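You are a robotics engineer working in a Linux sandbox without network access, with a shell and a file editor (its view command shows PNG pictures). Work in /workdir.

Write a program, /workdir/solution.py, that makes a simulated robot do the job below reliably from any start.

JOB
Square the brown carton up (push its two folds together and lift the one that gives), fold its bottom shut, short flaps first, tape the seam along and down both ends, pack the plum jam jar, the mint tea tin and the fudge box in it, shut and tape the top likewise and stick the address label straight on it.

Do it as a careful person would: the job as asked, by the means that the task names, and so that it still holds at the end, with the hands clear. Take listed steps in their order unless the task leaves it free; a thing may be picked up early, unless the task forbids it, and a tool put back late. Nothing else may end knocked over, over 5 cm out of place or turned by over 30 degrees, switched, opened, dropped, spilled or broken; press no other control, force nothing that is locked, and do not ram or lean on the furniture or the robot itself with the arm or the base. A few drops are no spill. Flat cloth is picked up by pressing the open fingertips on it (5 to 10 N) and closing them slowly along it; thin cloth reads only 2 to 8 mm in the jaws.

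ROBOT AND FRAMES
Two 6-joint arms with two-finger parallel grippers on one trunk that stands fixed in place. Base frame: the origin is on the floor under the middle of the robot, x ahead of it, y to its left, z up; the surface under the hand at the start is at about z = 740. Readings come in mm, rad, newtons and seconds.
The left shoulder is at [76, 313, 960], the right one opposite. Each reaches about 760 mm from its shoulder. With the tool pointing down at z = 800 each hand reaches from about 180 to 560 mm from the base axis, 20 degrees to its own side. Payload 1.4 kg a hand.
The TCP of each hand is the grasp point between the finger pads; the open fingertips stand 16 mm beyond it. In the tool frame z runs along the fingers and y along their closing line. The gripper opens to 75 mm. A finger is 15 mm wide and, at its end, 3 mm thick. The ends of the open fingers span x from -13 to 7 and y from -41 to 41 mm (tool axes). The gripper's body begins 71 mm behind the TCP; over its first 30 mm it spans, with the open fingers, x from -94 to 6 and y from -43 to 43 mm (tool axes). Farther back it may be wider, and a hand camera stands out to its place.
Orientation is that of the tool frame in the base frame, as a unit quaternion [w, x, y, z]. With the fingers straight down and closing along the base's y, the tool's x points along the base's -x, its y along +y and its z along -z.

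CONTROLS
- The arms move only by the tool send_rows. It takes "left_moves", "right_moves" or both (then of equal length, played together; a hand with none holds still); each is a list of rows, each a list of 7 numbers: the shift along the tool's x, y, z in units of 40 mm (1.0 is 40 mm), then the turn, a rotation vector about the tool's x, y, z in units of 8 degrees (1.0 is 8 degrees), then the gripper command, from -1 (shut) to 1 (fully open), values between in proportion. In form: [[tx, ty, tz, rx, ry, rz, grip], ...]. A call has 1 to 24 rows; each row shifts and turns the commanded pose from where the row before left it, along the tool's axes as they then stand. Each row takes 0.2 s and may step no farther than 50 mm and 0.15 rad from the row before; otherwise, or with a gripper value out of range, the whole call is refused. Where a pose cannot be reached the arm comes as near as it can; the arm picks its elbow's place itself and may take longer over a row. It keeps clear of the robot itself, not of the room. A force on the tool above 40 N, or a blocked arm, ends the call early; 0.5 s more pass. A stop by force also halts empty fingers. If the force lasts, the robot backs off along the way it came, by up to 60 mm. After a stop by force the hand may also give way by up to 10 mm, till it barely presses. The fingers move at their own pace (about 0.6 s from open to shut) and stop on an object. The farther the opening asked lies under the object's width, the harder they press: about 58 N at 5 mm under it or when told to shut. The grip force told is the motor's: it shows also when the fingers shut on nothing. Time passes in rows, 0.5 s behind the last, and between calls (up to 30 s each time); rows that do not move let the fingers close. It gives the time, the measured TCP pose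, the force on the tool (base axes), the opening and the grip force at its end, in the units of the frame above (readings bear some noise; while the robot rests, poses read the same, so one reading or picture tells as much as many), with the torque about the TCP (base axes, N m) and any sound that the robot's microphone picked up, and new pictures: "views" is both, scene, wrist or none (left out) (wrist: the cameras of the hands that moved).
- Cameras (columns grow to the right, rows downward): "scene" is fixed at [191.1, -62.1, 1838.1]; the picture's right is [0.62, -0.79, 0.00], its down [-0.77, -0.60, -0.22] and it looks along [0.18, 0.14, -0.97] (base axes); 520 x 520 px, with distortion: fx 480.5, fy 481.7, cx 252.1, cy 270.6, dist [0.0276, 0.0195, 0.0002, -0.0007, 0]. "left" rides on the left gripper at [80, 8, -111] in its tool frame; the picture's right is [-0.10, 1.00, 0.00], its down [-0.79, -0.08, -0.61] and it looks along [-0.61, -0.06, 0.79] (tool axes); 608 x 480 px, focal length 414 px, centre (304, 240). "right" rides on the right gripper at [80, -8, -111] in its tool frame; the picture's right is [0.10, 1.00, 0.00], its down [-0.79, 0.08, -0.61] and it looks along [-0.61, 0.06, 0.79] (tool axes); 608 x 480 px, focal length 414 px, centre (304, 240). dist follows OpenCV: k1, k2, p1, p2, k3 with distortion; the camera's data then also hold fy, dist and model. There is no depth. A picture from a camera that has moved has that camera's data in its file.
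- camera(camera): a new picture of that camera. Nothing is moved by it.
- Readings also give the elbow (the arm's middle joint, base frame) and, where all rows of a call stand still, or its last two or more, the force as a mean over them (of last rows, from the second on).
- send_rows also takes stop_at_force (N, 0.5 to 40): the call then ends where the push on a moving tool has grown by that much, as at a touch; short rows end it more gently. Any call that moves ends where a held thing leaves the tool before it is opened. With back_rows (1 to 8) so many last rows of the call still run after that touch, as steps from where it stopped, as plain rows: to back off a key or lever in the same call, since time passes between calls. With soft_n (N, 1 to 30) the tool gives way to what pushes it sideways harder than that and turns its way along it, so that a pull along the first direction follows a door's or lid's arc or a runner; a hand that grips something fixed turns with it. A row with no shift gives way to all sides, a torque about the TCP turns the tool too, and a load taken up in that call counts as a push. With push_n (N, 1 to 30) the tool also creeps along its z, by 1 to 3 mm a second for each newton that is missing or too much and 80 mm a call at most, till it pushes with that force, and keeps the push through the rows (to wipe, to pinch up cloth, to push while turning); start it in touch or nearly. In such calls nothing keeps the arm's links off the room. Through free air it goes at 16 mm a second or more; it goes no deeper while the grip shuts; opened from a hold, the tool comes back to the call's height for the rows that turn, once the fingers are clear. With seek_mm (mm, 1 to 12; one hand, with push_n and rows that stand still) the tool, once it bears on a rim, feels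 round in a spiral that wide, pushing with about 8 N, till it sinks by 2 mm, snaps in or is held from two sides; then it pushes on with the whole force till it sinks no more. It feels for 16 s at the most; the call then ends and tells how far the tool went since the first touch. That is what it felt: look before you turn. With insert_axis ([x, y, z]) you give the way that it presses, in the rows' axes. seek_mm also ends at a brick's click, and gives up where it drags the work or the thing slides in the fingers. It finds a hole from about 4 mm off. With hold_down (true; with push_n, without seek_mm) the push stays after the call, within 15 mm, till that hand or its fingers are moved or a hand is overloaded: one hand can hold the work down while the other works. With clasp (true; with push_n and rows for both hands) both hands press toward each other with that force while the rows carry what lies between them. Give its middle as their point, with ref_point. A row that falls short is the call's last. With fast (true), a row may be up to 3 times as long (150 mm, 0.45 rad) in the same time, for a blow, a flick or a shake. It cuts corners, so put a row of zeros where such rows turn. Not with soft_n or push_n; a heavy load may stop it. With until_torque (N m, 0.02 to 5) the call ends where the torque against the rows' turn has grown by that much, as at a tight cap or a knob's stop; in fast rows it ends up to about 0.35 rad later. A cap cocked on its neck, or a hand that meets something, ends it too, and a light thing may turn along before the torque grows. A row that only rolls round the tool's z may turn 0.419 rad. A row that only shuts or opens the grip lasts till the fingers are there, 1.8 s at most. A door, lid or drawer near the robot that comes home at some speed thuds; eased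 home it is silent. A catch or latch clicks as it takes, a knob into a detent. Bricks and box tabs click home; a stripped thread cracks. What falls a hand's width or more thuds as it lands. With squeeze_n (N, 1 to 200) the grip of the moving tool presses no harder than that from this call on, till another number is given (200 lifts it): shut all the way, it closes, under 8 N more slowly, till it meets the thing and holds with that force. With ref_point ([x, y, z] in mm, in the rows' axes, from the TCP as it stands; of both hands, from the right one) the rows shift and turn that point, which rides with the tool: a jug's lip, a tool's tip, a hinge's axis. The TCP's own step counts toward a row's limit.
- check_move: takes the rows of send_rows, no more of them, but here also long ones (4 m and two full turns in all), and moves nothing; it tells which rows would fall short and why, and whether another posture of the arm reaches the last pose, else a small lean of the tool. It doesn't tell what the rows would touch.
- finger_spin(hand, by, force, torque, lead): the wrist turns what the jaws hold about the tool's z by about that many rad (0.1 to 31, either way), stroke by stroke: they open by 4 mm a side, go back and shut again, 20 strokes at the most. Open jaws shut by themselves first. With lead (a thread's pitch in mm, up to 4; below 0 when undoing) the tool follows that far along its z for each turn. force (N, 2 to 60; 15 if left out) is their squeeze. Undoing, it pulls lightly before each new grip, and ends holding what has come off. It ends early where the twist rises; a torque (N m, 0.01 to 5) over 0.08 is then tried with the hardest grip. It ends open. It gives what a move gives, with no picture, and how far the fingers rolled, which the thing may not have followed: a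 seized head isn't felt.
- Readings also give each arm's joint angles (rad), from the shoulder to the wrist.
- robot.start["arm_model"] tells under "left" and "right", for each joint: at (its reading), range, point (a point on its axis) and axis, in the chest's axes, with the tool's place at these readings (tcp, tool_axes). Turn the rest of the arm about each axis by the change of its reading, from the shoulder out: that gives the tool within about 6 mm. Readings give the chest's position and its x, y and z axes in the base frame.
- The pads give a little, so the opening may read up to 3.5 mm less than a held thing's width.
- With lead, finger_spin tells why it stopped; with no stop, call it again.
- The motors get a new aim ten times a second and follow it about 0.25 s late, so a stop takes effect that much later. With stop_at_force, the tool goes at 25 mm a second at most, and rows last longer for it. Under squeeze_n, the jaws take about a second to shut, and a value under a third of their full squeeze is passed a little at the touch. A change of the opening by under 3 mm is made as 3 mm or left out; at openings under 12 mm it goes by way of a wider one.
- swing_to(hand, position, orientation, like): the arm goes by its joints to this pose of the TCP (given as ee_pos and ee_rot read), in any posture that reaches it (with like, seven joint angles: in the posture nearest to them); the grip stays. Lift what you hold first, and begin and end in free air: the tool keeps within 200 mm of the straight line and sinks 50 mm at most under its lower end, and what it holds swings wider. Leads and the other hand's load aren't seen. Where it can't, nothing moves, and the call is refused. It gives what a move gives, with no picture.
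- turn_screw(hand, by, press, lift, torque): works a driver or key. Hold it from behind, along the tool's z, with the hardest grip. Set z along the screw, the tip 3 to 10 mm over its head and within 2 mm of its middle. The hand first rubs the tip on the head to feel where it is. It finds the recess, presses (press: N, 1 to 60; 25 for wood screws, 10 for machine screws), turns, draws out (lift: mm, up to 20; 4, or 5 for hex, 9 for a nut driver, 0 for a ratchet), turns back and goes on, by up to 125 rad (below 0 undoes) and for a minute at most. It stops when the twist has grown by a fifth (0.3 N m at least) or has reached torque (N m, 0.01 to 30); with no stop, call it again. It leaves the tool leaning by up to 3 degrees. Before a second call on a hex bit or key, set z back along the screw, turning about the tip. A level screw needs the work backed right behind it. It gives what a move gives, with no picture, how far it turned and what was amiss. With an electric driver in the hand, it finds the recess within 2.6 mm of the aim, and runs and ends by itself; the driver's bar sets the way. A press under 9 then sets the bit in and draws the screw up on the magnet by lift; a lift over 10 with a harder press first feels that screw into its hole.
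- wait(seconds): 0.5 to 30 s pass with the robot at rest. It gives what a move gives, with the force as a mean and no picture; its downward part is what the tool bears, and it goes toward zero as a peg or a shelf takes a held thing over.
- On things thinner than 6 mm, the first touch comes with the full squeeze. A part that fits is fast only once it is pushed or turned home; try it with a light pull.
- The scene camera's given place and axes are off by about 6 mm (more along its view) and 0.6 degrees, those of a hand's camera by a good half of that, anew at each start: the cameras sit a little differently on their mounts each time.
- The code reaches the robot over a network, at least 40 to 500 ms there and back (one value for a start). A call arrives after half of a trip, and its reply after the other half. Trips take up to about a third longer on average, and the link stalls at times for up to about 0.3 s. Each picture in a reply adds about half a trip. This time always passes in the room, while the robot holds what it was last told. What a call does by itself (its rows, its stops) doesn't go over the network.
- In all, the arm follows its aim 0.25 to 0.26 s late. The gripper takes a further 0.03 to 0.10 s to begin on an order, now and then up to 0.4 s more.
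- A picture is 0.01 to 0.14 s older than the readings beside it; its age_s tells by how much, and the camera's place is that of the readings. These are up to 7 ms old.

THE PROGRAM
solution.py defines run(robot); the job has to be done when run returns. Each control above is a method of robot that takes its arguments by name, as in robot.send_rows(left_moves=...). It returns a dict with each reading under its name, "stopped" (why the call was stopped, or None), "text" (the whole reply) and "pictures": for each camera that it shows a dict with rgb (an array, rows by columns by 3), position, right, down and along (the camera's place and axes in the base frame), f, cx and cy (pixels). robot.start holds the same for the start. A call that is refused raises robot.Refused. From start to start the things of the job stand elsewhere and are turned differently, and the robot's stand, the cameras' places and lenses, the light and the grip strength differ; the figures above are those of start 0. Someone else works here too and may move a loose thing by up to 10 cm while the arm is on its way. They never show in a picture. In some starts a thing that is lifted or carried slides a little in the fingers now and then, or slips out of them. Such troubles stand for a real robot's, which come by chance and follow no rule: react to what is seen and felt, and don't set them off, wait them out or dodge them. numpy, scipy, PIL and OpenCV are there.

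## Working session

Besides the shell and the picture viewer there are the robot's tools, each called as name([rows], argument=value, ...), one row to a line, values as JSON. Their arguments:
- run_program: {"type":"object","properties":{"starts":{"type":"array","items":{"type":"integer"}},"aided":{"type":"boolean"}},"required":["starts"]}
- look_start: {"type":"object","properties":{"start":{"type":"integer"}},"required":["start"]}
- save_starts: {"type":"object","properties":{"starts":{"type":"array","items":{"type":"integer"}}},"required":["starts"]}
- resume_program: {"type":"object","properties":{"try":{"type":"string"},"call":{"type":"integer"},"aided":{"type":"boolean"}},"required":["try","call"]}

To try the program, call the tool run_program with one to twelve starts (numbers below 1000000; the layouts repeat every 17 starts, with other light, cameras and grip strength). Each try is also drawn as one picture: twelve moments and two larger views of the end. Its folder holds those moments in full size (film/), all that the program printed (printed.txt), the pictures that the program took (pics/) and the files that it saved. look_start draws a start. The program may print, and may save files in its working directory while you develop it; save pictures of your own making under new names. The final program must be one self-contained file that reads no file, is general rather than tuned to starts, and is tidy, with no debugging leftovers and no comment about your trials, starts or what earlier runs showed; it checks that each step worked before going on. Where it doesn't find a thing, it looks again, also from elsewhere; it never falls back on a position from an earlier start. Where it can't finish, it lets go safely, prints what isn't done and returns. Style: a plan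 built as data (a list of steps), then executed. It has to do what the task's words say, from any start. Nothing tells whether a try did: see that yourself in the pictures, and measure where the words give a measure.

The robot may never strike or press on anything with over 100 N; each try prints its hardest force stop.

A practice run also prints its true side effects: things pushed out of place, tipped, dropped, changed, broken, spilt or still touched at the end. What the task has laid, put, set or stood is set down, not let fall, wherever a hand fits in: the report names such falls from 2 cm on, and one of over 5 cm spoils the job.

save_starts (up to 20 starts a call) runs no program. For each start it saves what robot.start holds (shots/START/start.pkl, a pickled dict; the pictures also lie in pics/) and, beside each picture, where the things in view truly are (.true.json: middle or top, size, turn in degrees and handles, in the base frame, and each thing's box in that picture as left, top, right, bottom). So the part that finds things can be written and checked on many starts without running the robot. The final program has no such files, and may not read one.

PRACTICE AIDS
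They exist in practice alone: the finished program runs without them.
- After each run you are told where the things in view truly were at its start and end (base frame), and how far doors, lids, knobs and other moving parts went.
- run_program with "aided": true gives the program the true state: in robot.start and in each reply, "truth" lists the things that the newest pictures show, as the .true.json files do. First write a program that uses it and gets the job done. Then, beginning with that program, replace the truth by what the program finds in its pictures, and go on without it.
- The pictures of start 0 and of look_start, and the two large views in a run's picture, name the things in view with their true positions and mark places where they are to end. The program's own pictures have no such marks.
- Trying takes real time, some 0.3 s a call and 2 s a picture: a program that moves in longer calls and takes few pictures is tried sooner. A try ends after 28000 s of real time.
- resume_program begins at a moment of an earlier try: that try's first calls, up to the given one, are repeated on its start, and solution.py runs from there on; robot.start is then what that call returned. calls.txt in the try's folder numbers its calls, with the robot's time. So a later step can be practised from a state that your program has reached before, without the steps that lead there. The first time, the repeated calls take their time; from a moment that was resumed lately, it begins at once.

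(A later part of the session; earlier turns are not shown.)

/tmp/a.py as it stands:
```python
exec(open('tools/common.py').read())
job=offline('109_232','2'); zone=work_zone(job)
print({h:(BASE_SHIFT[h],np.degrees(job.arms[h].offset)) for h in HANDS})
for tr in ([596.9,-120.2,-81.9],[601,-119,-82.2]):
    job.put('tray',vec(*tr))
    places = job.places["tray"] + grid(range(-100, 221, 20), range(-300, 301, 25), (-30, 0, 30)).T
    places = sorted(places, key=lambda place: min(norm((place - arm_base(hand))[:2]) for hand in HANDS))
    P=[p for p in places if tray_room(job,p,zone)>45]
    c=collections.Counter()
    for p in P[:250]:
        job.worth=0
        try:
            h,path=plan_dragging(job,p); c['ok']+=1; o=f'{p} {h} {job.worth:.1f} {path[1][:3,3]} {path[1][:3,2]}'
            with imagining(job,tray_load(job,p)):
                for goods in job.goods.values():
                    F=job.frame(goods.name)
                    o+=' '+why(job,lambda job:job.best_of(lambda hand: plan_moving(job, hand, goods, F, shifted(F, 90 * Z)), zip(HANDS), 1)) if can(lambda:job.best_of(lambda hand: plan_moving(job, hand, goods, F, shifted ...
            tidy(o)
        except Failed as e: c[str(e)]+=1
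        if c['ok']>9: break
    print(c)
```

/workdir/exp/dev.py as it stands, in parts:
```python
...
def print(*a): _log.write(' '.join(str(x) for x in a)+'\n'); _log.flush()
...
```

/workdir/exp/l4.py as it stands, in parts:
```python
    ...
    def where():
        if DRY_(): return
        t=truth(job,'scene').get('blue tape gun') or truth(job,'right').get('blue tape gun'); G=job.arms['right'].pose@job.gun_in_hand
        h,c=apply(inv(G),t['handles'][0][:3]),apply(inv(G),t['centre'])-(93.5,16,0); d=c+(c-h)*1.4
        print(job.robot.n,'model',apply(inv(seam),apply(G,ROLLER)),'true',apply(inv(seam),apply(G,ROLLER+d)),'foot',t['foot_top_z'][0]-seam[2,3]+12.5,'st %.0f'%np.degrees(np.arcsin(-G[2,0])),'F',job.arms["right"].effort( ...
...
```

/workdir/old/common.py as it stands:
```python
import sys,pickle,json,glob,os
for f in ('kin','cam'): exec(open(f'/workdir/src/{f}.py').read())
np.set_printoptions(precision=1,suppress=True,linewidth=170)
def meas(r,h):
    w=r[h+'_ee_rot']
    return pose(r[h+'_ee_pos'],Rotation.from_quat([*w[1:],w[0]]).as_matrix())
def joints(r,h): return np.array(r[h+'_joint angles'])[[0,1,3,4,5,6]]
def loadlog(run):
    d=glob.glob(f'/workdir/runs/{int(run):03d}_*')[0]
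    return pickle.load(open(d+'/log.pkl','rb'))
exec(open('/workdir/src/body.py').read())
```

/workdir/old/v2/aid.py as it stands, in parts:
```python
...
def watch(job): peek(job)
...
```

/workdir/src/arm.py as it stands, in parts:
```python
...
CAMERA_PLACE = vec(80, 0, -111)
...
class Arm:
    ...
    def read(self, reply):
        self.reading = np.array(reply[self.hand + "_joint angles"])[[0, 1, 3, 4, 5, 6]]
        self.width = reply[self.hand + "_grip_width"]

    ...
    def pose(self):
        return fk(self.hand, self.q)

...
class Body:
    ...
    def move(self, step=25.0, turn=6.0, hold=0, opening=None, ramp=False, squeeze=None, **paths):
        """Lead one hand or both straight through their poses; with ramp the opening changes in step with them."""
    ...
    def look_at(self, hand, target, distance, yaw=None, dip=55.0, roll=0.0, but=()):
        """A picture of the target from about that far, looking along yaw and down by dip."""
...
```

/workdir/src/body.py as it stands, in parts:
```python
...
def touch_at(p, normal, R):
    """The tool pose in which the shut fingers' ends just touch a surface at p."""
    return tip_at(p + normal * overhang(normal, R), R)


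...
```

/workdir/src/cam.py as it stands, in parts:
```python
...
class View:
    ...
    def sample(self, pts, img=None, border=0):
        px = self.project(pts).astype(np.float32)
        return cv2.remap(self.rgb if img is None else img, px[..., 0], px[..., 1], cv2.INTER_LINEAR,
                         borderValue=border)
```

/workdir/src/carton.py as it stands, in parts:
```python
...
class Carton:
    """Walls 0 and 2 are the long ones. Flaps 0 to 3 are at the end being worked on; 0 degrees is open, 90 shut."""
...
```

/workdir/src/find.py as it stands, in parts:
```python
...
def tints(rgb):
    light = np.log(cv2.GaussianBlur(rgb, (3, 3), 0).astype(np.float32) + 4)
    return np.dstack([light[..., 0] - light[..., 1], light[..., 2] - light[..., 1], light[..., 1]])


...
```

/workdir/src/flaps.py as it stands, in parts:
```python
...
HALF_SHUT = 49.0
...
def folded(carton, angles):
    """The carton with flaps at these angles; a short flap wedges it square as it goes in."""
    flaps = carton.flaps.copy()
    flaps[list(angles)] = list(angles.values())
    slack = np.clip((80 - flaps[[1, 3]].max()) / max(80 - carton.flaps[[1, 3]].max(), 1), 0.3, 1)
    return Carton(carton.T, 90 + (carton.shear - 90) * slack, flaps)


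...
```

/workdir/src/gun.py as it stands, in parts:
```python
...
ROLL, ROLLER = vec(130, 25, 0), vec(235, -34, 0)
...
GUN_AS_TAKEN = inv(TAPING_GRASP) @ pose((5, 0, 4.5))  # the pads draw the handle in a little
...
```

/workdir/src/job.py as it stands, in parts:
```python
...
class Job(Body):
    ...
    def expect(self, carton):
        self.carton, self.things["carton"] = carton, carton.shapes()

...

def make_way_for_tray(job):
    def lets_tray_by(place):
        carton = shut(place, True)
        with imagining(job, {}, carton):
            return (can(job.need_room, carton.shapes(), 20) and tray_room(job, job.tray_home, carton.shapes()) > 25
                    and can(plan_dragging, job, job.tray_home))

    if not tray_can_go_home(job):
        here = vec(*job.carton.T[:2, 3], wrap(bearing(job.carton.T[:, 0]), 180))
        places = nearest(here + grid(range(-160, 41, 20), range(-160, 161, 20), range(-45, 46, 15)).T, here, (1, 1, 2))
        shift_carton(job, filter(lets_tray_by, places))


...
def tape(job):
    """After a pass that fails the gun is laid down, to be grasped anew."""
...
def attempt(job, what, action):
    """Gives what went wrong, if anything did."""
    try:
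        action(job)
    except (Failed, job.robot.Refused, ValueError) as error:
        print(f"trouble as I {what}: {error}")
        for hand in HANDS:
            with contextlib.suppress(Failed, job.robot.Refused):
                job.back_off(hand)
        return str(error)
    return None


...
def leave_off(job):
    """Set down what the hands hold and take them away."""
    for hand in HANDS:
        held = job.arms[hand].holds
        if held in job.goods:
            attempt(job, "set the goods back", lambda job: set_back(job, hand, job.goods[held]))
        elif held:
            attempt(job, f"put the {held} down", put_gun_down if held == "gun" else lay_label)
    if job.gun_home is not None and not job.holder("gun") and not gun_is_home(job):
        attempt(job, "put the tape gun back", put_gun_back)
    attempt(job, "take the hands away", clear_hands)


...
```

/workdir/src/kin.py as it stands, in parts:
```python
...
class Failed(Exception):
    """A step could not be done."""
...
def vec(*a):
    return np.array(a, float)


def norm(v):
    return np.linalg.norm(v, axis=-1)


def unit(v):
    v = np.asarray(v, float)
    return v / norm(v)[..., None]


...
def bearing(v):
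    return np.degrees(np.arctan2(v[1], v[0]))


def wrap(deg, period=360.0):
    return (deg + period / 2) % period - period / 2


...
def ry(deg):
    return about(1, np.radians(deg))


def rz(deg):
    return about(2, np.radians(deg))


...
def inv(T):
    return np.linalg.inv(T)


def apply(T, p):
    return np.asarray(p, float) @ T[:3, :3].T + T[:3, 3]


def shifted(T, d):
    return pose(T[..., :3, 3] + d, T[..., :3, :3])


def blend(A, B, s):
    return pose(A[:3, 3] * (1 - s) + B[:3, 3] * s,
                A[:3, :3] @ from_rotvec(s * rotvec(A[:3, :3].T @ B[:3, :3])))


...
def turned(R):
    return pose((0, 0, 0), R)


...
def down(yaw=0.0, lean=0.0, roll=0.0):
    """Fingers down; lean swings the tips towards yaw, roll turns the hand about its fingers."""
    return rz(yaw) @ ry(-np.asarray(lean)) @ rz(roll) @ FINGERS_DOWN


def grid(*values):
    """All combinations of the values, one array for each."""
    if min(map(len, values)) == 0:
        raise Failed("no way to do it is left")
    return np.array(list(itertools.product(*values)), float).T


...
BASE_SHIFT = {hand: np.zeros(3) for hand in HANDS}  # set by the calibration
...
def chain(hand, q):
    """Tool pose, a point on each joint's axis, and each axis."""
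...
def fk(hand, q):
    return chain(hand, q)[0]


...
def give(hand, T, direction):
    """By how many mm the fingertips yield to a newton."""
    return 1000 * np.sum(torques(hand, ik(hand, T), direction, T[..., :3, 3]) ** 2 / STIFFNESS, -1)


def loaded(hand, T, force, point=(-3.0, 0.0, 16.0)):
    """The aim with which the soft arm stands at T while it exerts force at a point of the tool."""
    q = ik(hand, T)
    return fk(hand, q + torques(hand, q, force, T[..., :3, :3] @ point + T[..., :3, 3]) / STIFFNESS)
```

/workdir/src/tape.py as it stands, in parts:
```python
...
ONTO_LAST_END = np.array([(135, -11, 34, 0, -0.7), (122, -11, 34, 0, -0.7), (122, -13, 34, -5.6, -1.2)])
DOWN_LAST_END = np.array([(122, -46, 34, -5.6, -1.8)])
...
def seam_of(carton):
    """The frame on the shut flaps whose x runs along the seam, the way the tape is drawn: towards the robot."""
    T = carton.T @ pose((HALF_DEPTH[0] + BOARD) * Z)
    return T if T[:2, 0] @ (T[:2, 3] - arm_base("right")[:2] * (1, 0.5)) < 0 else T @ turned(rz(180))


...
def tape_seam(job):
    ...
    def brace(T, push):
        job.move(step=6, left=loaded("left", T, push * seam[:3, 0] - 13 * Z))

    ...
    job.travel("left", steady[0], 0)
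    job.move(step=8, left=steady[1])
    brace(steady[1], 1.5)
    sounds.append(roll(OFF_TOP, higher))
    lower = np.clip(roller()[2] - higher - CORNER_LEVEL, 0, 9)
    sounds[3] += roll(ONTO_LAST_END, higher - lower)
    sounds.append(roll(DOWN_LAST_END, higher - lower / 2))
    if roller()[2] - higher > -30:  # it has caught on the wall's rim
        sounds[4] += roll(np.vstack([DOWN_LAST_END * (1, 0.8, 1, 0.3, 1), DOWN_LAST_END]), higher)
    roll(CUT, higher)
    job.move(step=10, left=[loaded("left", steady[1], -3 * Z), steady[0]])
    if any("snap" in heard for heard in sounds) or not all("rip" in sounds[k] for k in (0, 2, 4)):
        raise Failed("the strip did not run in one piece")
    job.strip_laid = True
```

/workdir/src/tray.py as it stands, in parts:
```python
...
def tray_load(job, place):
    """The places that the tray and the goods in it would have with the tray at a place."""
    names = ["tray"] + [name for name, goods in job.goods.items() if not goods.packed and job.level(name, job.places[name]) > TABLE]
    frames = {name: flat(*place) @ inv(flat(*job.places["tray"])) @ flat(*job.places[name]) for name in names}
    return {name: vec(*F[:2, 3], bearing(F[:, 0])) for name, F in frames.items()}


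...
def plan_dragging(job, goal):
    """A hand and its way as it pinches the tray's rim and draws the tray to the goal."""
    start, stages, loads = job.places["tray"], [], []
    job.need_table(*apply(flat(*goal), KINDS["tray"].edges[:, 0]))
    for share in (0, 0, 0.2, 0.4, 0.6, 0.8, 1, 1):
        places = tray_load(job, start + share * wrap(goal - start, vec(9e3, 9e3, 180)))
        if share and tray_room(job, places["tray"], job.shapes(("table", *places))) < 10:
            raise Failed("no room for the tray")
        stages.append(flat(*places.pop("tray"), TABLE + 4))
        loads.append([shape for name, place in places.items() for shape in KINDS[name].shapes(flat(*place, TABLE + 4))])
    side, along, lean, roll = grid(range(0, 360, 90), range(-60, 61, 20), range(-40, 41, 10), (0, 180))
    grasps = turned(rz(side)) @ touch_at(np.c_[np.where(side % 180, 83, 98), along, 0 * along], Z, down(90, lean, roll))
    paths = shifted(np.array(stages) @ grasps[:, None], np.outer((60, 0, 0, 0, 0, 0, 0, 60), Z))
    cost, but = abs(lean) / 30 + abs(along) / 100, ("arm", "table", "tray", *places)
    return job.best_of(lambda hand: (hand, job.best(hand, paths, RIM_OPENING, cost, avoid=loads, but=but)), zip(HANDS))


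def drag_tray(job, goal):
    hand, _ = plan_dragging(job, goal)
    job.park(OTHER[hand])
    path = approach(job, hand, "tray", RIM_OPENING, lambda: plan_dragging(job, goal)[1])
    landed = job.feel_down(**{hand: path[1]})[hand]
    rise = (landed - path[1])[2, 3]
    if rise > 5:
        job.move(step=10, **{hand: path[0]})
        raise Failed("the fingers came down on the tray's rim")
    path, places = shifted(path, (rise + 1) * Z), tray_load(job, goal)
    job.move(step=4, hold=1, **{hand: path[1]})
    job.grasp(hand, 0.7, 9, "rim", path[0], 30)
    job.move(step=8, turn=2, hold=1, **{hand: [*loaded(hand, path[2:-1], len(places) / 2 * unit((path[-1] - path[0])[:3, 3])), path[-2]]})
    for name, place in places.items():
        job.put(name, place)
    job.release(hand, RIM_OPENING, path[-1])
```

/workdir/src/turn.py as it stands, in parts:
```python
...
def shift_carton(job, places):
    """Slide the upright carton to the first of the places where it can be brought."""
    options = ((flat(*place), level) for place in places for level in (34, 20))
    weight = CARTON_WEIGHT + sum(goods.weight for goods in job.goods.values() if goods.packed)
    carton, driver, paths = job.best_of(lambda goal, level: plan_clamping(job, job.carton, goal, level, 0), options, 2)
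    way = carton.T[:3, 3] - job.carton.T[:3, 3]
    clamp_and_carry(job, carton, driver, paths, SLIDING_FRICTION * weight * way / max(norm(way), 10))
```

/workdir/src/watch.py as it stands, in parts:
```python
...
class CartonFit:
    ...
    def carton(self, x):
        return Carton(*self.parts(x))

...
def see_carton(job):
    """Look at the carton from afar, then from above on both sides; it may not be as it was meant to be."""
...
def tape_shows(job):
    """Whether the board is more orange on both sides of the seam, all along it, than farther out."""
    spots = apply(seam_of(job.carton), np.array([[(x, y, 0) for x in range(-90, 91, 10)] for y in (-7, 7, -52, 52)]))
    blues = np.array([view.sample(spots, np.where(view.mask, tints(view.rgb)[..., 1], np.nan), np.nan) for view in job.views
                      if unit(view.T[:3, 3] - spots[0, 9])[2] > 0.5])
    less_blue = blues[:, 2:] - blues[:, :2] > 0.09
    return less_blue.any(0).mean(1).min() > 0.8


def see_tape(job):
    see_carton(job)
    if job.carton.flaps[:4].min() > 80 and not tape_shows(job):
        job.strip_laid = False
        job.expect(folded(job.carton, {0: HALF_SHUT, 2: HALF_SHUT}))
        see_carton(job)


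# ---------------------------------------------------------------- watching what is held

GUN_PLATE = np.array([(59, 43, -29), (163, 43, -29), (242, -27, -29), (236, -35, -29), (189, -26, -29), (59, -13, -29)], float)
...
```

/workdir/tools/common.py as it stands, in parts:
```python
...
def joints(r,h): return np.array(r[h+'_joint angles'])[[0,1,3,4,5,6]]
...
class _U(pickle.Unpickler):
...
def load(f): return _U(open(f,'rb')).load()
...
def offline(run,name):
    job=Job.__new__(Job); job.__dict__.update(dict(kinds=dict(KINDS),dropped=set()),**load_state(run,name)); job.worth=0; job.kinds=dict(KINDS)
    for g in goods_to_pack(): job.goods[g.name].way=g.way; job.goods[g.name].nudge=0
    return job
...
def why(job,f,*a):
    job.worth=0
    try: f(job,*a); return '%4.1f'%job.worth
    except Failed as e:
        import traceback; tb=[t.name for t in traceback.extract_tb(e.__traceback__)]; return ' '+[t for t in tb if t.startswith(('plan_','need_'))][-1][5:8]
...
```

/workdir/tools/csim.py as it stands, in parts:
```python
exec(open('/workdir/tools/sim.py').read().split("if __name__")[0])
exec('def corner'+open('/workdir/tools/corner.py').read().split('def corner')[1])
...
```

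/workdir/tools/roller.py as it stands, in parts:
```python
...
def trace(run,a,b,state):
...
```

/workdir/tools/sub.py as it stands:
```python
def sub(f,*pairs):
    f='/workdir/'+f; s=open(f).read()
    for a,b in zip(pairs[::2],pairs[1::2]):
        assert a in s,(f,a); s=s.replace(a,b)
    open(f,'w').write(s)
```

```bash
cd /workdir && cp -r src old/src_2000 && cat > /tmp/e.py <<'E'
exec(open('tools/sub.py').read().split("if __name__")[0])
sub('src/tray.py','''    side, along, lean, roll = grid(range(0, 360, 90), range(-60, 61, 20), range(-40, 41, 10), (0, 180))
    grasps = turned(rz(side)) @ touch_at(np.c_[np.where(side % 180, 83, 98), along, 0 * along], Z, down(90, lean, roll))
''','''    tilts = (0, 12, 24) if len(places) > 1 else (0,)  # slanting pads would tip a light tray up
    side, along, lean, roll, tilt = grid(range(0, 360, 90), range(-60, 61, 20), range(-40, 41, 10), (0, 180), tilts)
    grasps = turned(rz(side)) @ touch_at(np.c_[np.where(side % 180, 83, 98) - tilt / 15, along, 0 * along], Z, ry(tilt) @ down(90, lean, roll))
''','abs(lean) / 30 + abs(along) / 100,','abs(lean) / 30 + abs(along) / 100 + tilt / 24,',
'''    rise = (landed - path[1])[2, 3]
    if rise > 5:
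        job.move(step=10, **{hand: path[0]})
        raise Failed("the fingers came down on the tray's rim")
    path, places = shifted(path, (rise + 1) * Z), tray_load(job, goal)
''','''    path, places = shifted(path, (landed[2, 3] - path[1, 2, 3] + 1) * Z), tray_load(job, goal)
''')
sub('src/job.py','range(-300, 301, 25), (-30, 0, 30)).T','range(-300, 301, 25), range(-45, 46, 15)).T')
sub('src/tape.py','''        job.move(step=6, left=loaded("left", T, push * seam[:3, 0] - 13 * Z))''','''        job.move(step=6, left=loaded("left", T, push * seam[:3, 0] - min(13, 90 / give("left", T, Z)) * Z))''')
sub('src/watch.py','''    blues = np.array([view.sample(spots, np.where(view.mask, tints(view.rgb)[..., 1], np.nan), np.nan) for view in job.views
                      if unit(view.T[:3, 3] - spots[0, 9])[2] > 0.5])
''','''    blues = np.array([view.sample(spots, np.where(view.mask, tints(view.rgb)[..., 1], np.nan), np.nan) for view in job.views
                      if unit(view.T[:3, 3] - spots[0, 9])[2] > 0.5]).reshape(-1, 4, 19)
''')
sub('src/job.py','except (Failed, job.robot.Refused, ValueError) as error:','except (Failed, job.robot.Refused, ValueError, LookupError, cv2.error) as error:')
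E
python3 /tmp/e.py; python3 - <<'E'
exec(open('/workdir/tools/common.py').read())
d=load(sorted(glob.glob('/workdir/runs/109_start251/data/*carton.pkl'))[-1])
c=d['found']; spots=apply(seam_of(c),vec(0,0,0))
print([(v.hand,unit(v.T[:3,3]-spots).round(2)) for v in d['views']], c.flaps)
E
sed -n 1,64p src/cam.py | grep -n "def sample" -A10; python3 /tmp/a.py
```

```text
[(None, array([0.2, 0.9, 0.3])), ('left', array([-0.4,  0.9,  0.3])), ('right', array([-0.6, -0.7,  0.4])), ('left', array([-0.4,  0.8,  0.4])), ('right', array([-0.7, -0.6,  0.4]))] [90. 90. 90. 90.  0.  0.  0.  0.]
61:    def sample(self, pts, img=None, border=0):
62-        px = self.project(pts).astype(np.float32)
63-        return cv2.remap(self.rgb if img is None else img, px[..., 0], px[..., 1], cv2.INTER_LINEAR,
64-                         borderValue=border)
{'left': (array([ 3.5, -1. , -1.9]), array([0.3, 0. , 0. , 0.6, 1.8, 1. ])), 'right': (array([-1.6,  1.8,  8.7]), array([ 0.6,  0. ,  0.2, -0.5,  1.5, -3.1]))}
[636.9 -320.2 -111.9] right -1.3 [511 -138.2 760.6] [0.4 0.2 -0.9] X -0.3 -0.4
[636.9 -345.2 -111.9] right -1.3 [511 -138.2 760.6] [0.4 0.2 -0.9] X -0.3 -0.3
[636.9 -370.2 -51.9] right -3.1 [630 -16.5 760.1] [0.6 0.1 -0.8] -2.2 -1.1 -0.3
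[636.9 -395.2 -51.9] right -3.1 [630 -16.5 760.1] [0.6 0.1 -0.8] -2.2 -1.8 -0.3
[656.9 -295.2 -111.9] right -1.3 [511 -138.2 760.6] [0.4 0.2 -0.9] X -0.3 -0.4
[656.9 -320.2 -111.9] right -1.3 [511 -138.2 760.6] [0.4 0.2 -0.9] X -0.3 -0.4
[656.9 -345.2 -111.9] right -1.3 [511 -138.2 760.6] [0.4 0.2 -0.9] X -0.3 -0.4
[656.9 -345.2 -81.9] right -2.2 [506.6 -107.1 760.6] [0.4 -0.1 -0.9] X -0.4 -0.3
[656.9 -345.2 -51.9] right -2.6 [511.6 -126.6 761.1] [0.2 -0.1 -1 ] -2.6 -0.4 -0.3
[656.9 -370.2 -111.9] right -1.3 [511 -138.2 760.6] [0.4 0.2 -0.9] X -0.5 -0.4
Counter({"too near the table's edge": 46, 'no room for the tray': 15, 'ok': 10})
[641 -319 -112.2] right -1.8 [515.8 -139 760.8] [0.3 0.4 -0.9] X -0.3 -0.4
[641 -344 -112.2] right -1.8 [515.8 -139 760.8] [0.3 0.4 -0.9] X -0.3 -0.3
[641 -369 -82.2] right -3.0 [511.6 -114.1 759.8] [0.4 0.1 -0.9] X -1.2 -0.3
[641 -369 -52.2] right -3.7 [517.3 -28.1 760.6] [0.5 -0.3 -0.8] -2.2 -1.1 -0.3
[641 -394 -52.2] right -3.7 [517.3 -28.1 760.6] [0.5 -0.3 -0.8] -2.2 -1.8 -0.3
[641 -419 -52.2] right -3.7 [517.3 -28.1 760.6] [0.5 -0.3 -0.8] -2.1 X -0.9
[661 -294 -112.2] right -1.8 [515.8 -139 760.8] [0.3 0.4 -0.9] X -0.3 -0.4
[661 -319 -112.2] right -1.8 [515.8 -139 760.8] [0.3 0.4 -0.9] X -0.3 -0.4
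[661 -319 -52.2] right -2.0 [510.8 -108.1 759.8] [0.4 0.1 -0.9] -2.8 -0.4 -0.3
[661 -344 -112.2] right -1.8 [515.8 -139 760.8] [0.3 0.4 -0.9] X -0.3 -0.4
Counter({"too near the table's edge": 48, 'no room for the tray': 13, 'ok': 10})
```

```bash
cd /workdir && python3 - <<'E'
exec(open('/workdir/tools/common.py').read())
f=sorted(glob.glob('/workdir/runs/109_start251/data/*carton.pkl'))[-2:]
for k in f:
    d=load(k); c=d['found']; print(k,d['step']); print(c.T, c.shear); print(seam_of(c)); print([v.T[:3,3] for v in d['views']])
E
cat src/carton.py
```

```text
/workdir/runs/109_start251/data/0295_carton.pkl fold the bottom's second long flap
[[   0.8    0.6    0.   453.5]
 [  -0.6    0.8    0.  -135.4]
 [   0.     0.     1.   866.5]
 [   0.     0.     0.     1. ]] 87.87187324955418
[[  -0.8   -0.6    0.   453.5]
 [   0.6   -0.8    0.  -135.4]
 [   0.     0.     1.   920.5]
 [   0.     0.     0.     1. ]]
[array([ 665.4,  674. , 1198.2]), array([ 217.9,  453.1, 1114.4]), array([ 182.4, -463.5, 1129.7]), array([ 295.7,  195.1, 1077.2]), array([ 152.4, -365.2, 1080.4])]
/workdir/runs/109_start251/data/0366_carton.pkl tape the bottom
[[   0.8    0.6    0.   453.3]
 [  -0.6    0.8    0.  -133.8]
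 [   0.     0.     1.   866.5]
 [   0.     0.     0.     1. ]] 87.71925563043288
[[  -0.8   -0.6    0.   453.3]
 [   0.6   -0.8    0.  -133.8]
 [   0.     0.     1.   920.5]
 [   0.     0.     0.     1. ]]
[array([ 665.4,  674. , 1198.2]), array([ 217. ,  455.7, 1117.3]), array([ 177.8, -459.2, 1119.4]), array([ 292.5,  197. , 1070.4]), array([ 154.8, -365.3, 1075.4])]

# ---------------------------------------------------------------- the carton's shape

LONG, SHORT, BOARD, FLAP = 220.0, 150.0, 3.5, 76.0
WALL_LENGTH = vec(LONG, SHORT, LONG, SHORT)
HALF_DEPTH = vec(50.5, 47.0, 50.5, 47.0)
LYING = np.column_stack([-Y, Z, -X])


def panel_frames(shear, flaps):
    """Frames of the four walls, then of the upper and the lower flaps: x along the hinge, y inward, z outward."""
    shear, flaps = np.asarray(shear, float)[..., None], np.asarray(flaps, float)
    across = vec(-1, 0, 1, 0) * SHORT / 2
    walls = flat(vec(0, 1, 0, -1) * LONG / 2 + across * cos(shear), across * sin(shear),
                 vec(0, 0, 180, 180) + vec(0, 1, 0, 1) * shear)
    upper = walls @ pose(HALF_DEPTH[:, None] * Z, rx(-flaps[..., :4]))
    lower = walls @ turned(ry(180)) @ pose(HALF_DEPTH[:, None] * Z, rx(-flaps[..., 4:]))
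    return np.concatenate(np.broadcast_arrays(walls, upper, lower), -3)


def lying_pose(place, shear):
    """The carton's frame when it lies on the wall whose middle is at place (x, y, yaw), its bottom to the robot."""
    offset = np.stack(np.broadcast_arrays(0.0, -SHORT / 2 * cos(shear), TABLE + BOARD + SHORT / 2 * sin(shear)), -1)
    return flat(*place) @ pose(offset, LYING)


class Carton:
    """Walls 0 and 2 are the long ones. Flaps 0 to 3 are at the end being worked on; 0 degrees is open, 90 shut."""

    def __init__(self, T, shear=90.0, flaps=(0,) * 8):
        self.T, self.shear, self.flaps = T, shear, np.array(flaps, float)

    @property
    def taped(self):
        return self.flaps[4:].min() > 60

    def frames(self):
        return self.T @ panel_frames(self.shear, self.flaps)

    def shapes(self, but=()):
        parts = [((0, -BOARD / 2, 0), (a, BOARD, 2 * h)) for a, h in zip(WALL_LENGTH, HALF_DEPTH)]
        parts += [((0, -BOARD / 2, FLAP / 2), (a - 2 * BOARD, BOARD, FLAP)) for a in np.tile(WALL_LENGTH, 2)]
        return [Box(F @ pose(p), size) for k, (F, (p, size)) in enumerate(zip(self.frames(), parts)) if k not in but]

    def base(self):
        """Place (x, y, yaw) of the wall that the lying carton rests on."""
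        return vec(*self.frames()[0, :2, 3], bearing(-self.T[:3, 2]))
```

```bash
cd /workdir && cat > /tmp/a.py <<'E'
exec(open('tools/common.py').read())
for d in sorted(glob.glob('runs/10[569]_*')):
    if not os.path.exists(d+'/log.pkl'): continue
    tr={int(l.split()[0]):l for l in open(d+'/trace.txt')}
    L={e['n']:e for e in pickle.load(open(d+'/log.pkl','rb'))}
    st=sorted(glob.glob(d+'/state_*.pkl'))
    if not st: continue
    S=_U(open(st[-1],'rb')).load()[1]; BASE_SHIFT.update(S['_base']); off=S['arms']['right'].offset
    for f in sorted(glob.glob(d+'/data/*gunheld.pkl')):
        g=load(f); n=int(os.path.basename(f)[:4]); gih=inv(g['T'])@g['G']; seam=seam_of(g['carton'])
        rolls=[]; k=n
        while k in L and k<n+45:
            k+=1
            if k in tr and tr[k].split()[1].startswith('roll'): rolls.append(k)
            if k in tr and 'put_gun' in tr[k]: break
        P=[apply(inv(seam)@fk('right',joints(L[k]['r'],'right')+off)@gih,ROLLER) for k in rolls]
        H=[''.join(w[0] for w in re.findall(r'\w+',L[k]['r'].get('heard') or ''))[-1:] or '-' for k in rolls]
        sl=apply(inv(GUN_AS_TAKEN)@gih,ROLLER)-ROLLER
        print(d[5:8],d[-3:],n,'%3.0f'%norm(sl),' '.join('%4.0f,%3.0f%s'%(p[0],p[2],h) for p,h in zip(P,H) if p[0]<-115 or p[0]>40))
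E
python3 /tmp/a.py
```

```text
105 205 302   0 -120,-17r -137,  1-   73, 11r  135,-10-  119,-11r  119,-41r  140,-46s  146,-45-
105 205 642   7 -120,-19r -136,  4r   70, 12r  132, -8r  119, -8r  120,-38r  138,-45s  142,-41-
105 208 310   0 -117,-17r -136,  2-   73,  8r  133,-15-  118,-13r  119,-46r  133,-46s  143,-42-
105 208 628   0 -117,-20r -135,  5-   72,  4r  125,-14r  117,-17r  118,-49r  138,-50s  143,-46-
105 209 291   0 -118,-19r -135,  3-   71, 10r  133,-12r  121, -9r  121,-42r  138,-43s  144,-41-
105 209 627   0 -121,-17r -137,  3-   76,  5r  134,-15-  117,-15r  117,-46r  134,-48s  142,-45-
105 211 319   7 -137,  6r   71, 14r  135, -9r  125, -7r  123,-39r  139,-39s  144,-38-
105 211 646   0 -116,-19r -137,  5-   73,  5r  134,-20r  119,-21r  120,-49r  140,-50s  144,-47-
105 212 303   7 -118,-17r -138,  1r   72, 11r  136,-10r  123, -9r  124,-38r  140,-41s  144,-39-
105 213 300   0 -120,-17r -138,  2-   74,  9r  134,-13-  118, -9r  118,-42r  134,-45s  142,-42-
105 216 300   0 -135,  5-   73,  8r  134, -8r  118,-14r  118,-45r  138,-47s  142,-44-
105 216 616  11 -135,  8r   71,  8r  127,-10r  121,-14r  121,-44r  135,-42s  140,-41-
105 218 419  19 -115,-12r -136,  2-   70, 12r  134, -6r  120, -5r  116, -5-  120, -1-  139,-24-
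105 218 490   0 -120,-18r -139,  2-   71, 11r  131, -9r  107, -6r  106, -8-  127,-28-  141,-35-
105 218 562   6 -121,-17r -142,  2-   67, 14r  132, -5r  107, -6r  105, -7-  129,-32-  141,-37-
105 218 635   0 -136,  2r   72, 11r  133,-11r  114, -9r  115,-41r  133,-48s  141,-41-
105 218 1116   8 -117,-19r -134,  1r   66, 13r  129, -5r  124, -4-  124, -5-  128,  2-  139,-21-
105 218 1187   0 -126,-16r -139, -1-   72,  9r  129, -7r  112,-10r  112,-10-  137,-27-  142,-31-
105 218 1258   8 -125,-18r -140,  3-   68, 13r  122, -9r  118, -9r  118,-42r  139,-45s  144,-42-
106 221 299   0 -117,-17r -140,  4-   72,  8r  133, -3-  131, -9-  121,-15r  121,-39r  128,-47s  140,-42-
106 221 621   0 -120,-20r -137,  5-   70,  7r  131,-19r  131,-19-  119,-19r  120,-47r  137,-53s  142,-49-
106 223 302  10 -117,-19r -133,  0r   70, 13r  134,-11r  134,-11-  122, -8r  122,-39r  138,-41s  143,-39-
106 223 688   0 -117,-19r -135,  3-   69,  9r  131,-12r  120,-14r  121,-44r  138,-45s  142,-44-
106 224 291   0 -119,-15r -136, -1-   73,  8r  134,-15r  134,-15-  116,-13r  117,-46r  133,-49s  142,-45-
106 224 678   0 -119,-21r -136,  6-   73,  6r  133,-13-  133,-13-  114,-18r  115,-47r  137,-46s  141,-45-
106 225 340   0 -118,-15r -139,  2-   74,  7r  133,-15-  133,-15-  117,-15r  118,-47r  132,-48s  141,-43-
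106 225 682   0 -120,-19r -136,  5-   75,  7r  132,-10-  132,-11-  115,-15r  115,-46r  129,-48s  141,-42-
106 226 312   8 -118,-17r -136,  2-   76,  7r  135,-13-  135,-13-  118,-16r  119,-46r  129,-49s  143,-42-
106 226 671   0 -121,-18r -137,  3-   76,  6r  136,-18r  136,-18-  116,-18r  115,-49r  137,-52s  145,-49-
106 227 289   0 -116,-19r -135,  3-   73,  9r  136,-12-  136,-12-  120,-14r  121,-44r  136,-47s  144,-41-
106 227 629   0 -116,-18r -136,  4-   72,  7r  133,-13r  132,-13-  119,-16r  119,-48r  133,-48s  142,-43-
106 229 304  20 -116,-15r -136,  0-   69, 10r  132,-10r  132,-10-  118,-13r  119,-43r  132,-44s  142,-40-
106 229 655   0 -121,-20r -136,  7-   71,  7r  135,-18-  135,-18-  116,-18r  117,-50r  140,-50s  144,-47-
106 231 292   0 -116,-20r -137,  3r   75,  9r  137,-17-  137,-17-  119,-16r  119,-48r  141,-48s  145,-45-
106 231 615  14 -117,-17r -137,  5-   73,  7r  134,-15-  116,-19r  118,-50r  139,-47s  144,-45-
106 233 308   9 -118,-18r -137,  3r   72,  9r  132,-12r  133,-12-  121,-14r  122,-45r  142,-38s  143,-38-
106 233 673   0 -121,-17r -141,  8-   79,  4r  136,-14-  137,-14-  117,-16r  118,-49r  140,-46s  144,-45-
106 235 356   0 -119,-20r -132,  5-   72, 12r  134, -9-  133, -9-  120,-12r  120,-41r  136,-42s  144,-40-
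106 235 684   8 -118,-20r -135,  2r   65, 13r  128,-13r  123,-14r  124,-43r  139,-48s  144,-46-
106 237 288   0 -117,-17r -135,  2-   72, 10r  132, -8-  133, -8-  119,-14r  120,-42r  128,-47s  140,-40-
106 237 607   0 -119,-19r -137,  8-   75,  7r  135,-17-  135,-17-  115,-15r  117,-47r  141,-50s  144,-44-
109 234 319  11 -135,  2r   68, 14r  134, -5r  122, -6r  123,-37r  138,-37s  143,-32-
109 234 697   8 -116,-18r -135, -2r   66, 18r  133, -4r  123,  1r  122,  1-  122,  0-  143,-21-
109 234 772   8 -123,-16r -136, -5-   68, 17r  134, -4r  118, -5r  118,-39r  145,-39s
109 249 332   0 -134, -2r   69,  9r  132,-10r  120,-15r  120,-46r  137,-45s  142,-45-
109 249 678   8 -118,-21r -134,  5r   76,  4r  136,-23r  115,-22r  115,-52r  142,-52s  147,-51-
109 251 321   0 -119,-22r -137,  3r   67, 14r
```

```bash
cd /workdir && cat src/turn.py; awk '$1>=855 && $1<=895' runs/109_start234/trace.txt | cut -c1-150
```

```text
# ---------------------------------------------------------------- turning the carton

CLAMP_DIP = 0.19  # fingers that point down more steeply slide on a wall
CLAMP_OPENING, CLAMP_FORCE, CARTON_WEIGHT, SLIDING_FRICTION = 50.0, 7.0, 1.5, 0.3


def upright(place, shut_below=False):
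    """The frame of a carton that stands at place (x, y, yaw), on its open flaps or on its shut end."""
    return flat(*place, TABLE + (HALF_DEPTH[0] + BOARD if shut_below else FLAP_END))


def corners(carton):
    return np.vstack([apply(b.T, grid((-1, 1), (-1, 1), (-1, 1)).T * b.half) for b in carton.shapes()])


def need_footing(job, carton):
    """A corner of the carton may jut a little over the table's edge."""
    job.need_table(*(corners(carton) * 0.75 + carton.T[:3, 3] * 0.25))


def tumbling(carton, goal, lifts):
    """The carton on its way to the goal, its lowest corner that high over the table."""
    way = [Carton(blend(carton.T, goal, s), carton.shear, carton.flaps) for s in np.linspace(0, 1, len(lifts))]
    for c, lift in zip(way, lifts):
        c.T = shifted(c.T, (TABLE + lift - corners(c)[:, 2].min()) * Z)
    return way


def plan_standing_up(job, carton, place):
    return job.best_of(lambda turn: plan_swinging(job, carton, upright(place) @ turned(rz(turn)), 1), zip((0, 180)))


def plan_swinging(job, carton, goal, up):
    """A hand's way with the flap, which bends to suit it, as the lying carton goes up to the goal or only along."""
    way = tumbling(carton, goal, up * vec(0, 5, 15, 20, 20, 15, 0))
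    for c in way[1:]:
        job.need_room(c.shapes(), 10)
    need_footing(job, way[-1])
    along, slant, side, first, last = grid((-35, 0, 35), range(-80, 81, 10), (0, 180), (-8, -16, -24), (-8, 0, 8, 14))
    cost = abs(along) / 100 + abs(slant) / 120 + abs(first) / 40 + abs(last) / 20
    grasp = pinches(along, slant, side)
    bends = first + up * (np.outer((0, 0, 0, 0, 0.3, 0.7, 1), last) - np.outer((0, 0.4, 0.8, 1, 1, 1, 1), first))
    poses = [c.frames()[6] @ turned(rx(-b)) @ grasp for c, b in zip(way, bends)]
    for k in range(1 if up else len(way)):
        poses[k] = pose((way[k].frames()[6] @ grasp)[:, :3, 3], poses[k][:, :3, :3])
    paths = np.stack([poses[0] @ pose(-60 * Z), *poses, shifted(poses[-1] @ pose(-40 * Z), 28 * way[-1].frames()[6, :3, 2])], 1)
    walls = [c.shapes(but=(6,)) for c in (way[0], *way, way[-1])]
    return job.best_of(lambda hand: (hand, job.best(hand, paths, 40, cost, also=walls, but=("arm", "carton"))), zip(HANDS))


def carry_by_flap(job, hand, path, carton):
    """Pinch the upper long flap of the lying carton's bottom and lead it along the path."""
    job.park(OTHER[hand])
    job.travel(hand, path[0], 40)
    job.ease(**{hand: path[1]})
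    job.grasp(hand, 1, 7, "flap", path[0])
    job.move(step=14, turn=4, hold=1, **{hand: path[2:-1]})
    job.expect(carton)
    job.release(hand, 30, path[-1])


def plan_clamping(job, carton, goal, level, lift):
    """Both hands' ways as they clamp the long walls. To tip the carton, one hand drives it with open fingers; shut ones are pivots."""
    way = tumbling(carton, goal, lift * vec(0, 0.7, 1, 1, 1, 0.7, 0))
    for c in way[1:]:
        job.need_room(c.shapes(), 10)
    need_footing(job, way[-1])
    stages, off = [way[0], *way, way[-1]], np.outer(np.r_[35, np.zeros(len(way)), 35], Z)
    shares, walls = np.r_[0, np.linspace(0, 1, len(way)), 1], [c.shapes() for c in stages]

    def faces(hand):
        out = -SIDE[hand] * np.sign(carton.T[1, 1]) * Y
        return np.array([c.T for c in stages]) @ pose(out * (SHORT / 2 + BOARD) + level * Z, axes_zx(out, X))

    def driving(hand):
        spin, *keys = grid(range(0, 360, 15), *[(-40, -26, -14, -7, 0, 7, 14, 26, 40)] * 3)
        tilts = np.array(keys).T @ [np.interp(shares, (0, 0.5, 1), k) for k in np.eye(3)]
        paths = faces(hand) @ touch_at(off, Z, rz(spin)[:, None] @ ry(tilts) @ FINGERS_DOWN)
        cost = np.abs(tilts).max(1) / 90 + np.ptp(tilts, axis=1) / 120 + 30 * np.maximum(-paths[..., 2, 2].min(1) - CLAMP_DIP, 0)
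        return job.best(hand, paths[cost < 4], CLAMP_OPENING, cost[cost < 4], also=walls, but=("arm", "carton"))

    def pivoting(hand):
        F = faces(hand)
        slant, dip, roll = grid(range(-48, 49, 6), (0, 5, 8, 11) if lift else range(0, 61, 10), range(-180, 180, 20))
        R = down(bearing(-F[:, :3, 2].mean(0)) + slant, 90 - dip, roll)
        paths = touch_at((F @ pose(off))[:, :3, 3], F[:, :3, 2], R[:, None])
        return job.best(hand, paths, 0, abs(slant) / 70 + dip / 60, also=walls, but=("arm", "carton"))

    def plan(driver):
        paths = {hand: pivoting(hand) for hand in HANDS if hand != driver}
        return way[-1], driver, {driver: driving(driver), **paths} if driver else paths

    return job.best_of(plan, zip(HANDS if lift else [None]))


def clamp_and_carry(job, carton, driver, paths, drag):
    """Clamp the carton between the hands and lead it along the paths against a force of drag."""
    job.reach({h: P[0] for h, P in paths.items()}, {h: CLAMP_OPENING * (h == driver) for h in HANDS})
    job.ease(**{h: blend(P[1], P[0], 0.15) for h, P in paths.items()})
    inward = {h: unit(carried(paths[OTHER[h]], TIP) - carried(paths[h], TIP)) for h in HANDS}
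    pressing = {h: loaded(h, P, CLAMP_FORCE * inward[h]) for h, P in paths.items()}
    leading = {h: loaded(h, P, CLAMP_FORCE * inward[h] + drag / 2) for h, P in paths.items()}
    job.move(step=6, hold=1, **{h: [paths[h][1], pressing[h][1]] for h in HANDS})
    job.move(step=12, turn=4, hold=1, **{h: [*leading[h][1:-1], shifted(pressing[h][-2], -4 * Z)] for h in HANDS})
    job.move(step=8, **{h: paths[h][-2:] for h in HANDS})
    job.expect(carton)


def plan_setting_down(job, carton, places):
    """From its end, the carton goes on to stand on its taped bottom."""
    options = [(flat(*place) @ turned(ry(180)), level) for place in places for level in (-34, -40)]
    return job.best_of(lambda goal, level: plan_clamping(job, carton, goal, level, 14), options, 3)


def turn_on_end(job, places):
    def plan(x, y, yaw, level):
        first = plan_clamping(job, job.carton, flat(x, y, yaw) @ turned(ry(90)), level, 14)
        plan_setting_down(job, first[0], places[:3])
        return first

    options = nearest(grid(range(440, 521, 20), range(-20, 61, 20), (-20, -10, 0), (-20, -34)).T, (480, 40, -10, -20))
    options[:, :3] += job.aside()
    clamp_and_carry(job, *job.best_of(plan, options[:40], 3), CARTON_WEIGHT * Z)


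def turn_open_end_up(job, places):
    if not job.carton.taped:
        carton, driver, paths = plan_setting_down(job, job.carton, places)
        clamp_and_carry(job, Carton(carton.T @ turned(ry(180)), 90, np.roll(carton.flaps, 4)), driver, paths, CARTON_WEIGHT * Z)


def shift_carton(job, places):
    """Slide the upright carton to the first of the places where it can be brought."""
    options = ((flat(*place), level) for place in places for level in (34, 20))
    weight = CARTON_WEIGHT + sum(goods.weight for goods in job.goods.values() if goods.packed)
    carton, driver, paths = job.best_of(lambda goal, level: plan_clamping(job, job.carton, goal, level, 0), options, 2)
    way = carton.T[:3, 3] - job.carton.T[:3, 3]
    clamp_and_carry(job, carton, driver, paths, SLIDING_FRICTION * weight * way / max(norm(way), 10))
855 follow:741 t1936 l [494.4 10. 886.1] F[-0.1 -1.5 -0.3] w0
856 follow:741 t1937 l [479.4 -35.8 837. ] F[ 0.1 -1.5 -0.3] w0
857 follow:741 t1942 r [ 396.6 -248.8 861.3] F[-0. -0.1 0.4] w0
858 follow:741 t1944 r [ 358.2 -236.9 833.6] F[ 0.2 0.5 -0.1] w0
859 clamp_and_carry:1627 t1946 l [468.9 -47.6 826. ] F[-0.4 -0.3 -0.2] w0 r [ 362.5 -224. 831.7] F[ 0.4 -0.2 0.3] w0
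860 clamp_and_carry:1627 t1947 l [468.3 -56.7 837.7] F[-0.1 -0.7 -0.2] w0 r [ 369.1 -216.4 831.4] F[-1.1 -0.9 0.6] w0
861 clamp_and_carry:1627 t1948 l [462.5 -63.8 833.1] F[ 0.6 -0.7 0.1] w0 r [ 371.7 -210.4 831.7] F[-0.1 -0.2 0.2] w0
862 clamp_and_carry:1631 t1950 l [455. -72.4 833.9] F[-3. -4.6 0.3] w0 r [ 382.8 -208.2 840.5] F[ 4. 6.7 -0.3] w0
863 clamp_and_carry:1632 t1953 l [ 415.5 -159.2 838.5] F[-6.5 -3.5 -0.8] w0 r [ 279.6 -236.1 839.4] F[ 5.4 3.3 -1.2] w0
864 clamp_and_carry:1633 t1956 l [ 444.3 -144.7 840.1] F[-0.3 1.1 0.1] w0 r [ 240.3 -252.2 839. ] F[ 1.2 2.4 -2.1] w0
865 follow:741 t1961 l [ 343.5 335.5 1088.6] F[ 2.5 -0.7 -2.4] w0
866 follow:741 t1963 l [ 310.4 351.2 1085.7] F[ 2.5 -0.3 -2.4] w0
867 follow:741 t1968 r [ 300.8 -292.1 971.7] F[ 1.7 1.5 -2.3] w0
868 follow:741 t1973 r [ 275.5 -348.6 1086.9] F[ 2.7 0.1 -3.1] w0
872 follow:741 t1977 l [ 311.5 -33.7 1011.8] F[ 0.4 -0.6 -1.2] w75
874 follow:741 t1980 r [ 261.3 -269.8 990.9] F[ 0.9 0.3 -1.7] w75
876 follow:741 t1989 l [ 451.9 -141. 834.8] F[-0.2 -0.5 -0.7] w0
877 follow:741 t1994 r [ 290.4 -306.8 843.1] F[-0.3 -0.6 0.5] w0
878 follow:741 t1997 r [ 260. -277.6 833.7] F[0.3 0.7 0.1] w0
879 clamp_and_carry:1627 t1998 l [ 439.6 -149.2 828.7] F[ 0. -0.3 0.2] w0 r [ 269.2 -267.8 831.7] F[-0. -0.9 0.5] w0
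880 clamp_and_carry:1627 t1999 l [ 433. -154.4 827. ] F[ 0. -0.4 -0.1] w0 r [ 278.3 -263.7 834.3] F[ 0.1 -0.4 0.1] w0
881 clamp_and_carry:1627 t2000 l [ 427.9 -159.6 826.6] F[-0.1 -0.1 -0.5] w0 r [ 284.1 -259.7 834. ] F[-0.3 0. 0.2] w0
882 clamp_and_carry:1631 t2002 l [ 418. -163.6 826.7] F[-5.4 -3.4 -0.5] w0 r [ 295.7 -260.9 834.1] F[4.6 3.9 0.5] w0
883 clamp_and_carry:1632 t2005 l [ 398.9 -162.7 825.8] F[-5.1 -4.4 0.3] w0 r [ 278.4 -263. 830.6] F[ 4.5 5.2 -0.1] w0
884 clamp_and_carry:1633 t2008 l [ 431.6 -145.5 835.5] F[ 0.2 0.6 -1.4] w0 r [ 243.7 -278. 833.7] F[-1. -1.3 0.2] w0
885 follow:741 t2013 l [ 311.1 349.3 1087.6] F[ 1.7 -0.2 -1.1] w0
886 follow:741 t2014 l [ 311.1 349.3 1087.6] F[ 1.7 -0.2 -1.1] w0
887 follow:741 t2019 r [ 289.8 -353.3 1029.6] F[ 0.4 -0. -1.1] w0
888 follow:741 t2021 r [ 276. -347.9 1084.9] F[ 0.4 0.1 -0.6] w0
892 follow:741 t2025 l [ 306.7 -36.8 1005.3] F[-0.3 0.2 0.4] w74
894 follow:741 t2028 r [ 257.4 -273.9 992.7] F[ 0.6 -0.2 -2.9] w74
```

```bash
cd /workdir && cat > /tmp/e.py <<'E'
exec(open('tools/sub.py').read().split("if __name__")[0])
sub('src/watch.py','''    blues = np.array([view.sample(spots, np.where(view.mask, tints(view.rgb)[..., 1], np.nan), np.nan) for view in job.views
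                      if unit(view.T[:3, 3] - spots[0, 9])[2] > 0.5]).reshape(-1, 4, 19)
''','''    steepness = np.array([unit(view.T[:3, 3] - spots[0, 9])[2] for view in job.views])
    blues = np.array([view.sample(spots, np.where(view.mask, tints(view.rgb)[..., 1], np.nan), np.nan)
                      for view in itertools.compress(job.views, steepness >= min(0.5, steepness.max()))])
''','''    if job.carton.flaps[:4].min() > 80 and not tape_shows(job):
        job.strip_laid = False
        job.expect(folded(job.carton, {0: HALF_SHUT, 2: HALF_SHUT}))
        see_carton(job)
''','''    if job.carton.flaps[:4].min() > 80 and not tape_shows(job):
        with contextlib.suppress(Failed):
            job.views.append(job.look_at("left", seam_of(job.carton)[:3, 3], 250, dip=62))
        if not tape_shows(job):
            job.strip_laid = False
            job.expect(folded(job.carton, {0: HALF_SHUT, 2: HALF_SHUT}))
            see_carton(job)
''')
sub('src/tape.py','''        sounds[4] += roll(np.vstack([DOWN_LAST_END * (1, 0.8, 1, 0.3, 1), DOWN_LAST_END]), higher)
''','''        sounds[4] += roll(np.vstack([ONTO_LAST_END + (5, -12, 0, 0, 0), DOWN_LAST_END]), higher)
''')
sub('src/job.py','''        shift_carton(job, filter(lets_tray_by, places))
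''','''        ample = (place for place in places if lets_tray_by(place) and lets_tray_by(0.7 * place + 0.3 * here))
        shift_carton(job, itertools.chain(ample, filter(lets_tray_by, places)))
''','''def make_way_for_tray(job):
''','''def make_way_for_tray(job):
    """The carton lags behind the hands, so it is best led farther than it has to go."""
''','''    attempt(job, "take the hands away", clear_hands)
''','''    attempt(job, "put the tray back", put_tray_back)
    attempt(job, "take the hands away", clear_hands)
''')
E
python3 /tmp/e.py; cat > /tmp/a.py <<'E'
exec(open('tools/common.py').read())
for r in ('109_234','109_249'):
    job=offline(r,'32'); print(job.carton.T[:2,3],wrap(bearing(job.carton.T[:,0]),180),job.places['tray'],job.tray_home)
    def clamp_and_carry(job,carton,driver,paths,drag):
        print('  ->',carton.T[:2,3],wrap(bearing(carton.T[:,0]),180),job.worth); old=job.carton
        for s in (1,.85,.7):
            job.expect(Carton(blend(old.T,carton.T,s),old.shear,old.flaps)); print('    ',s,why(job,plan_dragging,job.tray_home))
    t=time.time(); make_way_for_tray(job); print(time.time()-t)
    job=offline(r,'29')
    for c in (job.carton,):
        job.worth=0; T,=None,
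        class J(Exception): pass
        def travel(hand,T,*a): print('   look',(T@pose(CAMERA_PLACE))[:3,3],unit((T@pose(CAMERA_PLACE))[:3,3]-seam_of(c)[:3,3]),job.worth); raise J
        job.travel=travel
        try: job.look_at("left", seam_of(job.carton)[:3, 3], 250, dip=62)
        except J: pass
E
python3 /tmp/a.py
```

```text
[ 422.7 -139.4] -31.739054742389918 [ 655.4 -325.2  -45.9] [ 538.2 -121.7  -48.9]
  -> [ 322.7 -259.4] -76.73905474238995 -3.3542831457827065
     1 -1.0
     0.85 -1.2
     0.7 -2.7
3.964667558670044
   look [ 298.6   13.6 1001.9] [-0.5  0.6  0.6] -0.48
[490.5 -96.5] -33.18887034012883 [ 678.6 -353.7  -51.6] [ 599.1 -114.5  -82.1]
  -> [ 330.5 -116.5] -78.18887034012883 -4.161351059193436
     1 -1.0
     0.85 -1.5
     0.7 -3.8
5.522515296936035
   look [ 345.7   37.1 1001.9] [-0.6  0.5  0.6] -0.48
```

```bash
cd /workdir && tools/t 106 | grep -v "heard: snap" | cut -c1-110; tools/b exp/all.py
```

```text
## 221 (L0) DONE
13: NOTE 325 heard: rip, rip, snap
## 222 (L1) LEFT OFF fold the bottom's second long flap the flap does not give
10: NOTE 231 right hand out of reach, approached as far as the arm can: row 15 (row 15: the arm c
11: the flap does not give
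11: NOTE 291 right hand out of reach, approached as far as the arm can: row 10 (row 10: the arm c
11: the flap does not give
## 223 (L2) DONE
27: the gun has swung round in the fingers
## 224 (L3) DONE
20: the mint tea tin met something on its way into the carton
20: NOTE 495 the left forearm leant on something, up to 5 N
20: NOTE 496 the left forearm leant on something, up to 7 N
20: NOTE 497 the left forearm leant on something, up to 5 N
23: STOP 563 3 (right hand): the arm was blocked (hand on something outside); the commanded pose
## 225 (L4) DONE
18: STOP 419 5 (left hand): the held thing left the tool; the commanded pose is now the measured
18: the fudge box slipped out of the fingers
## 226 (L5) DONE
20: the mint tea tin met something on its way into the carton
## 227 (L6) DONE
20: NOTE 500 left hand out of reach, approached as far as the arm can: row 1 (row 1: the arm can'
## 229 (L8) DONE
19: the plum jam jar met something on its way into the carton
20: the mint tea tin met something on its way into the carton
## 231 (L10) DONE
## 233 (L12) DONE
## 235 (L14) DONE
## 237 (L16) DONE
```

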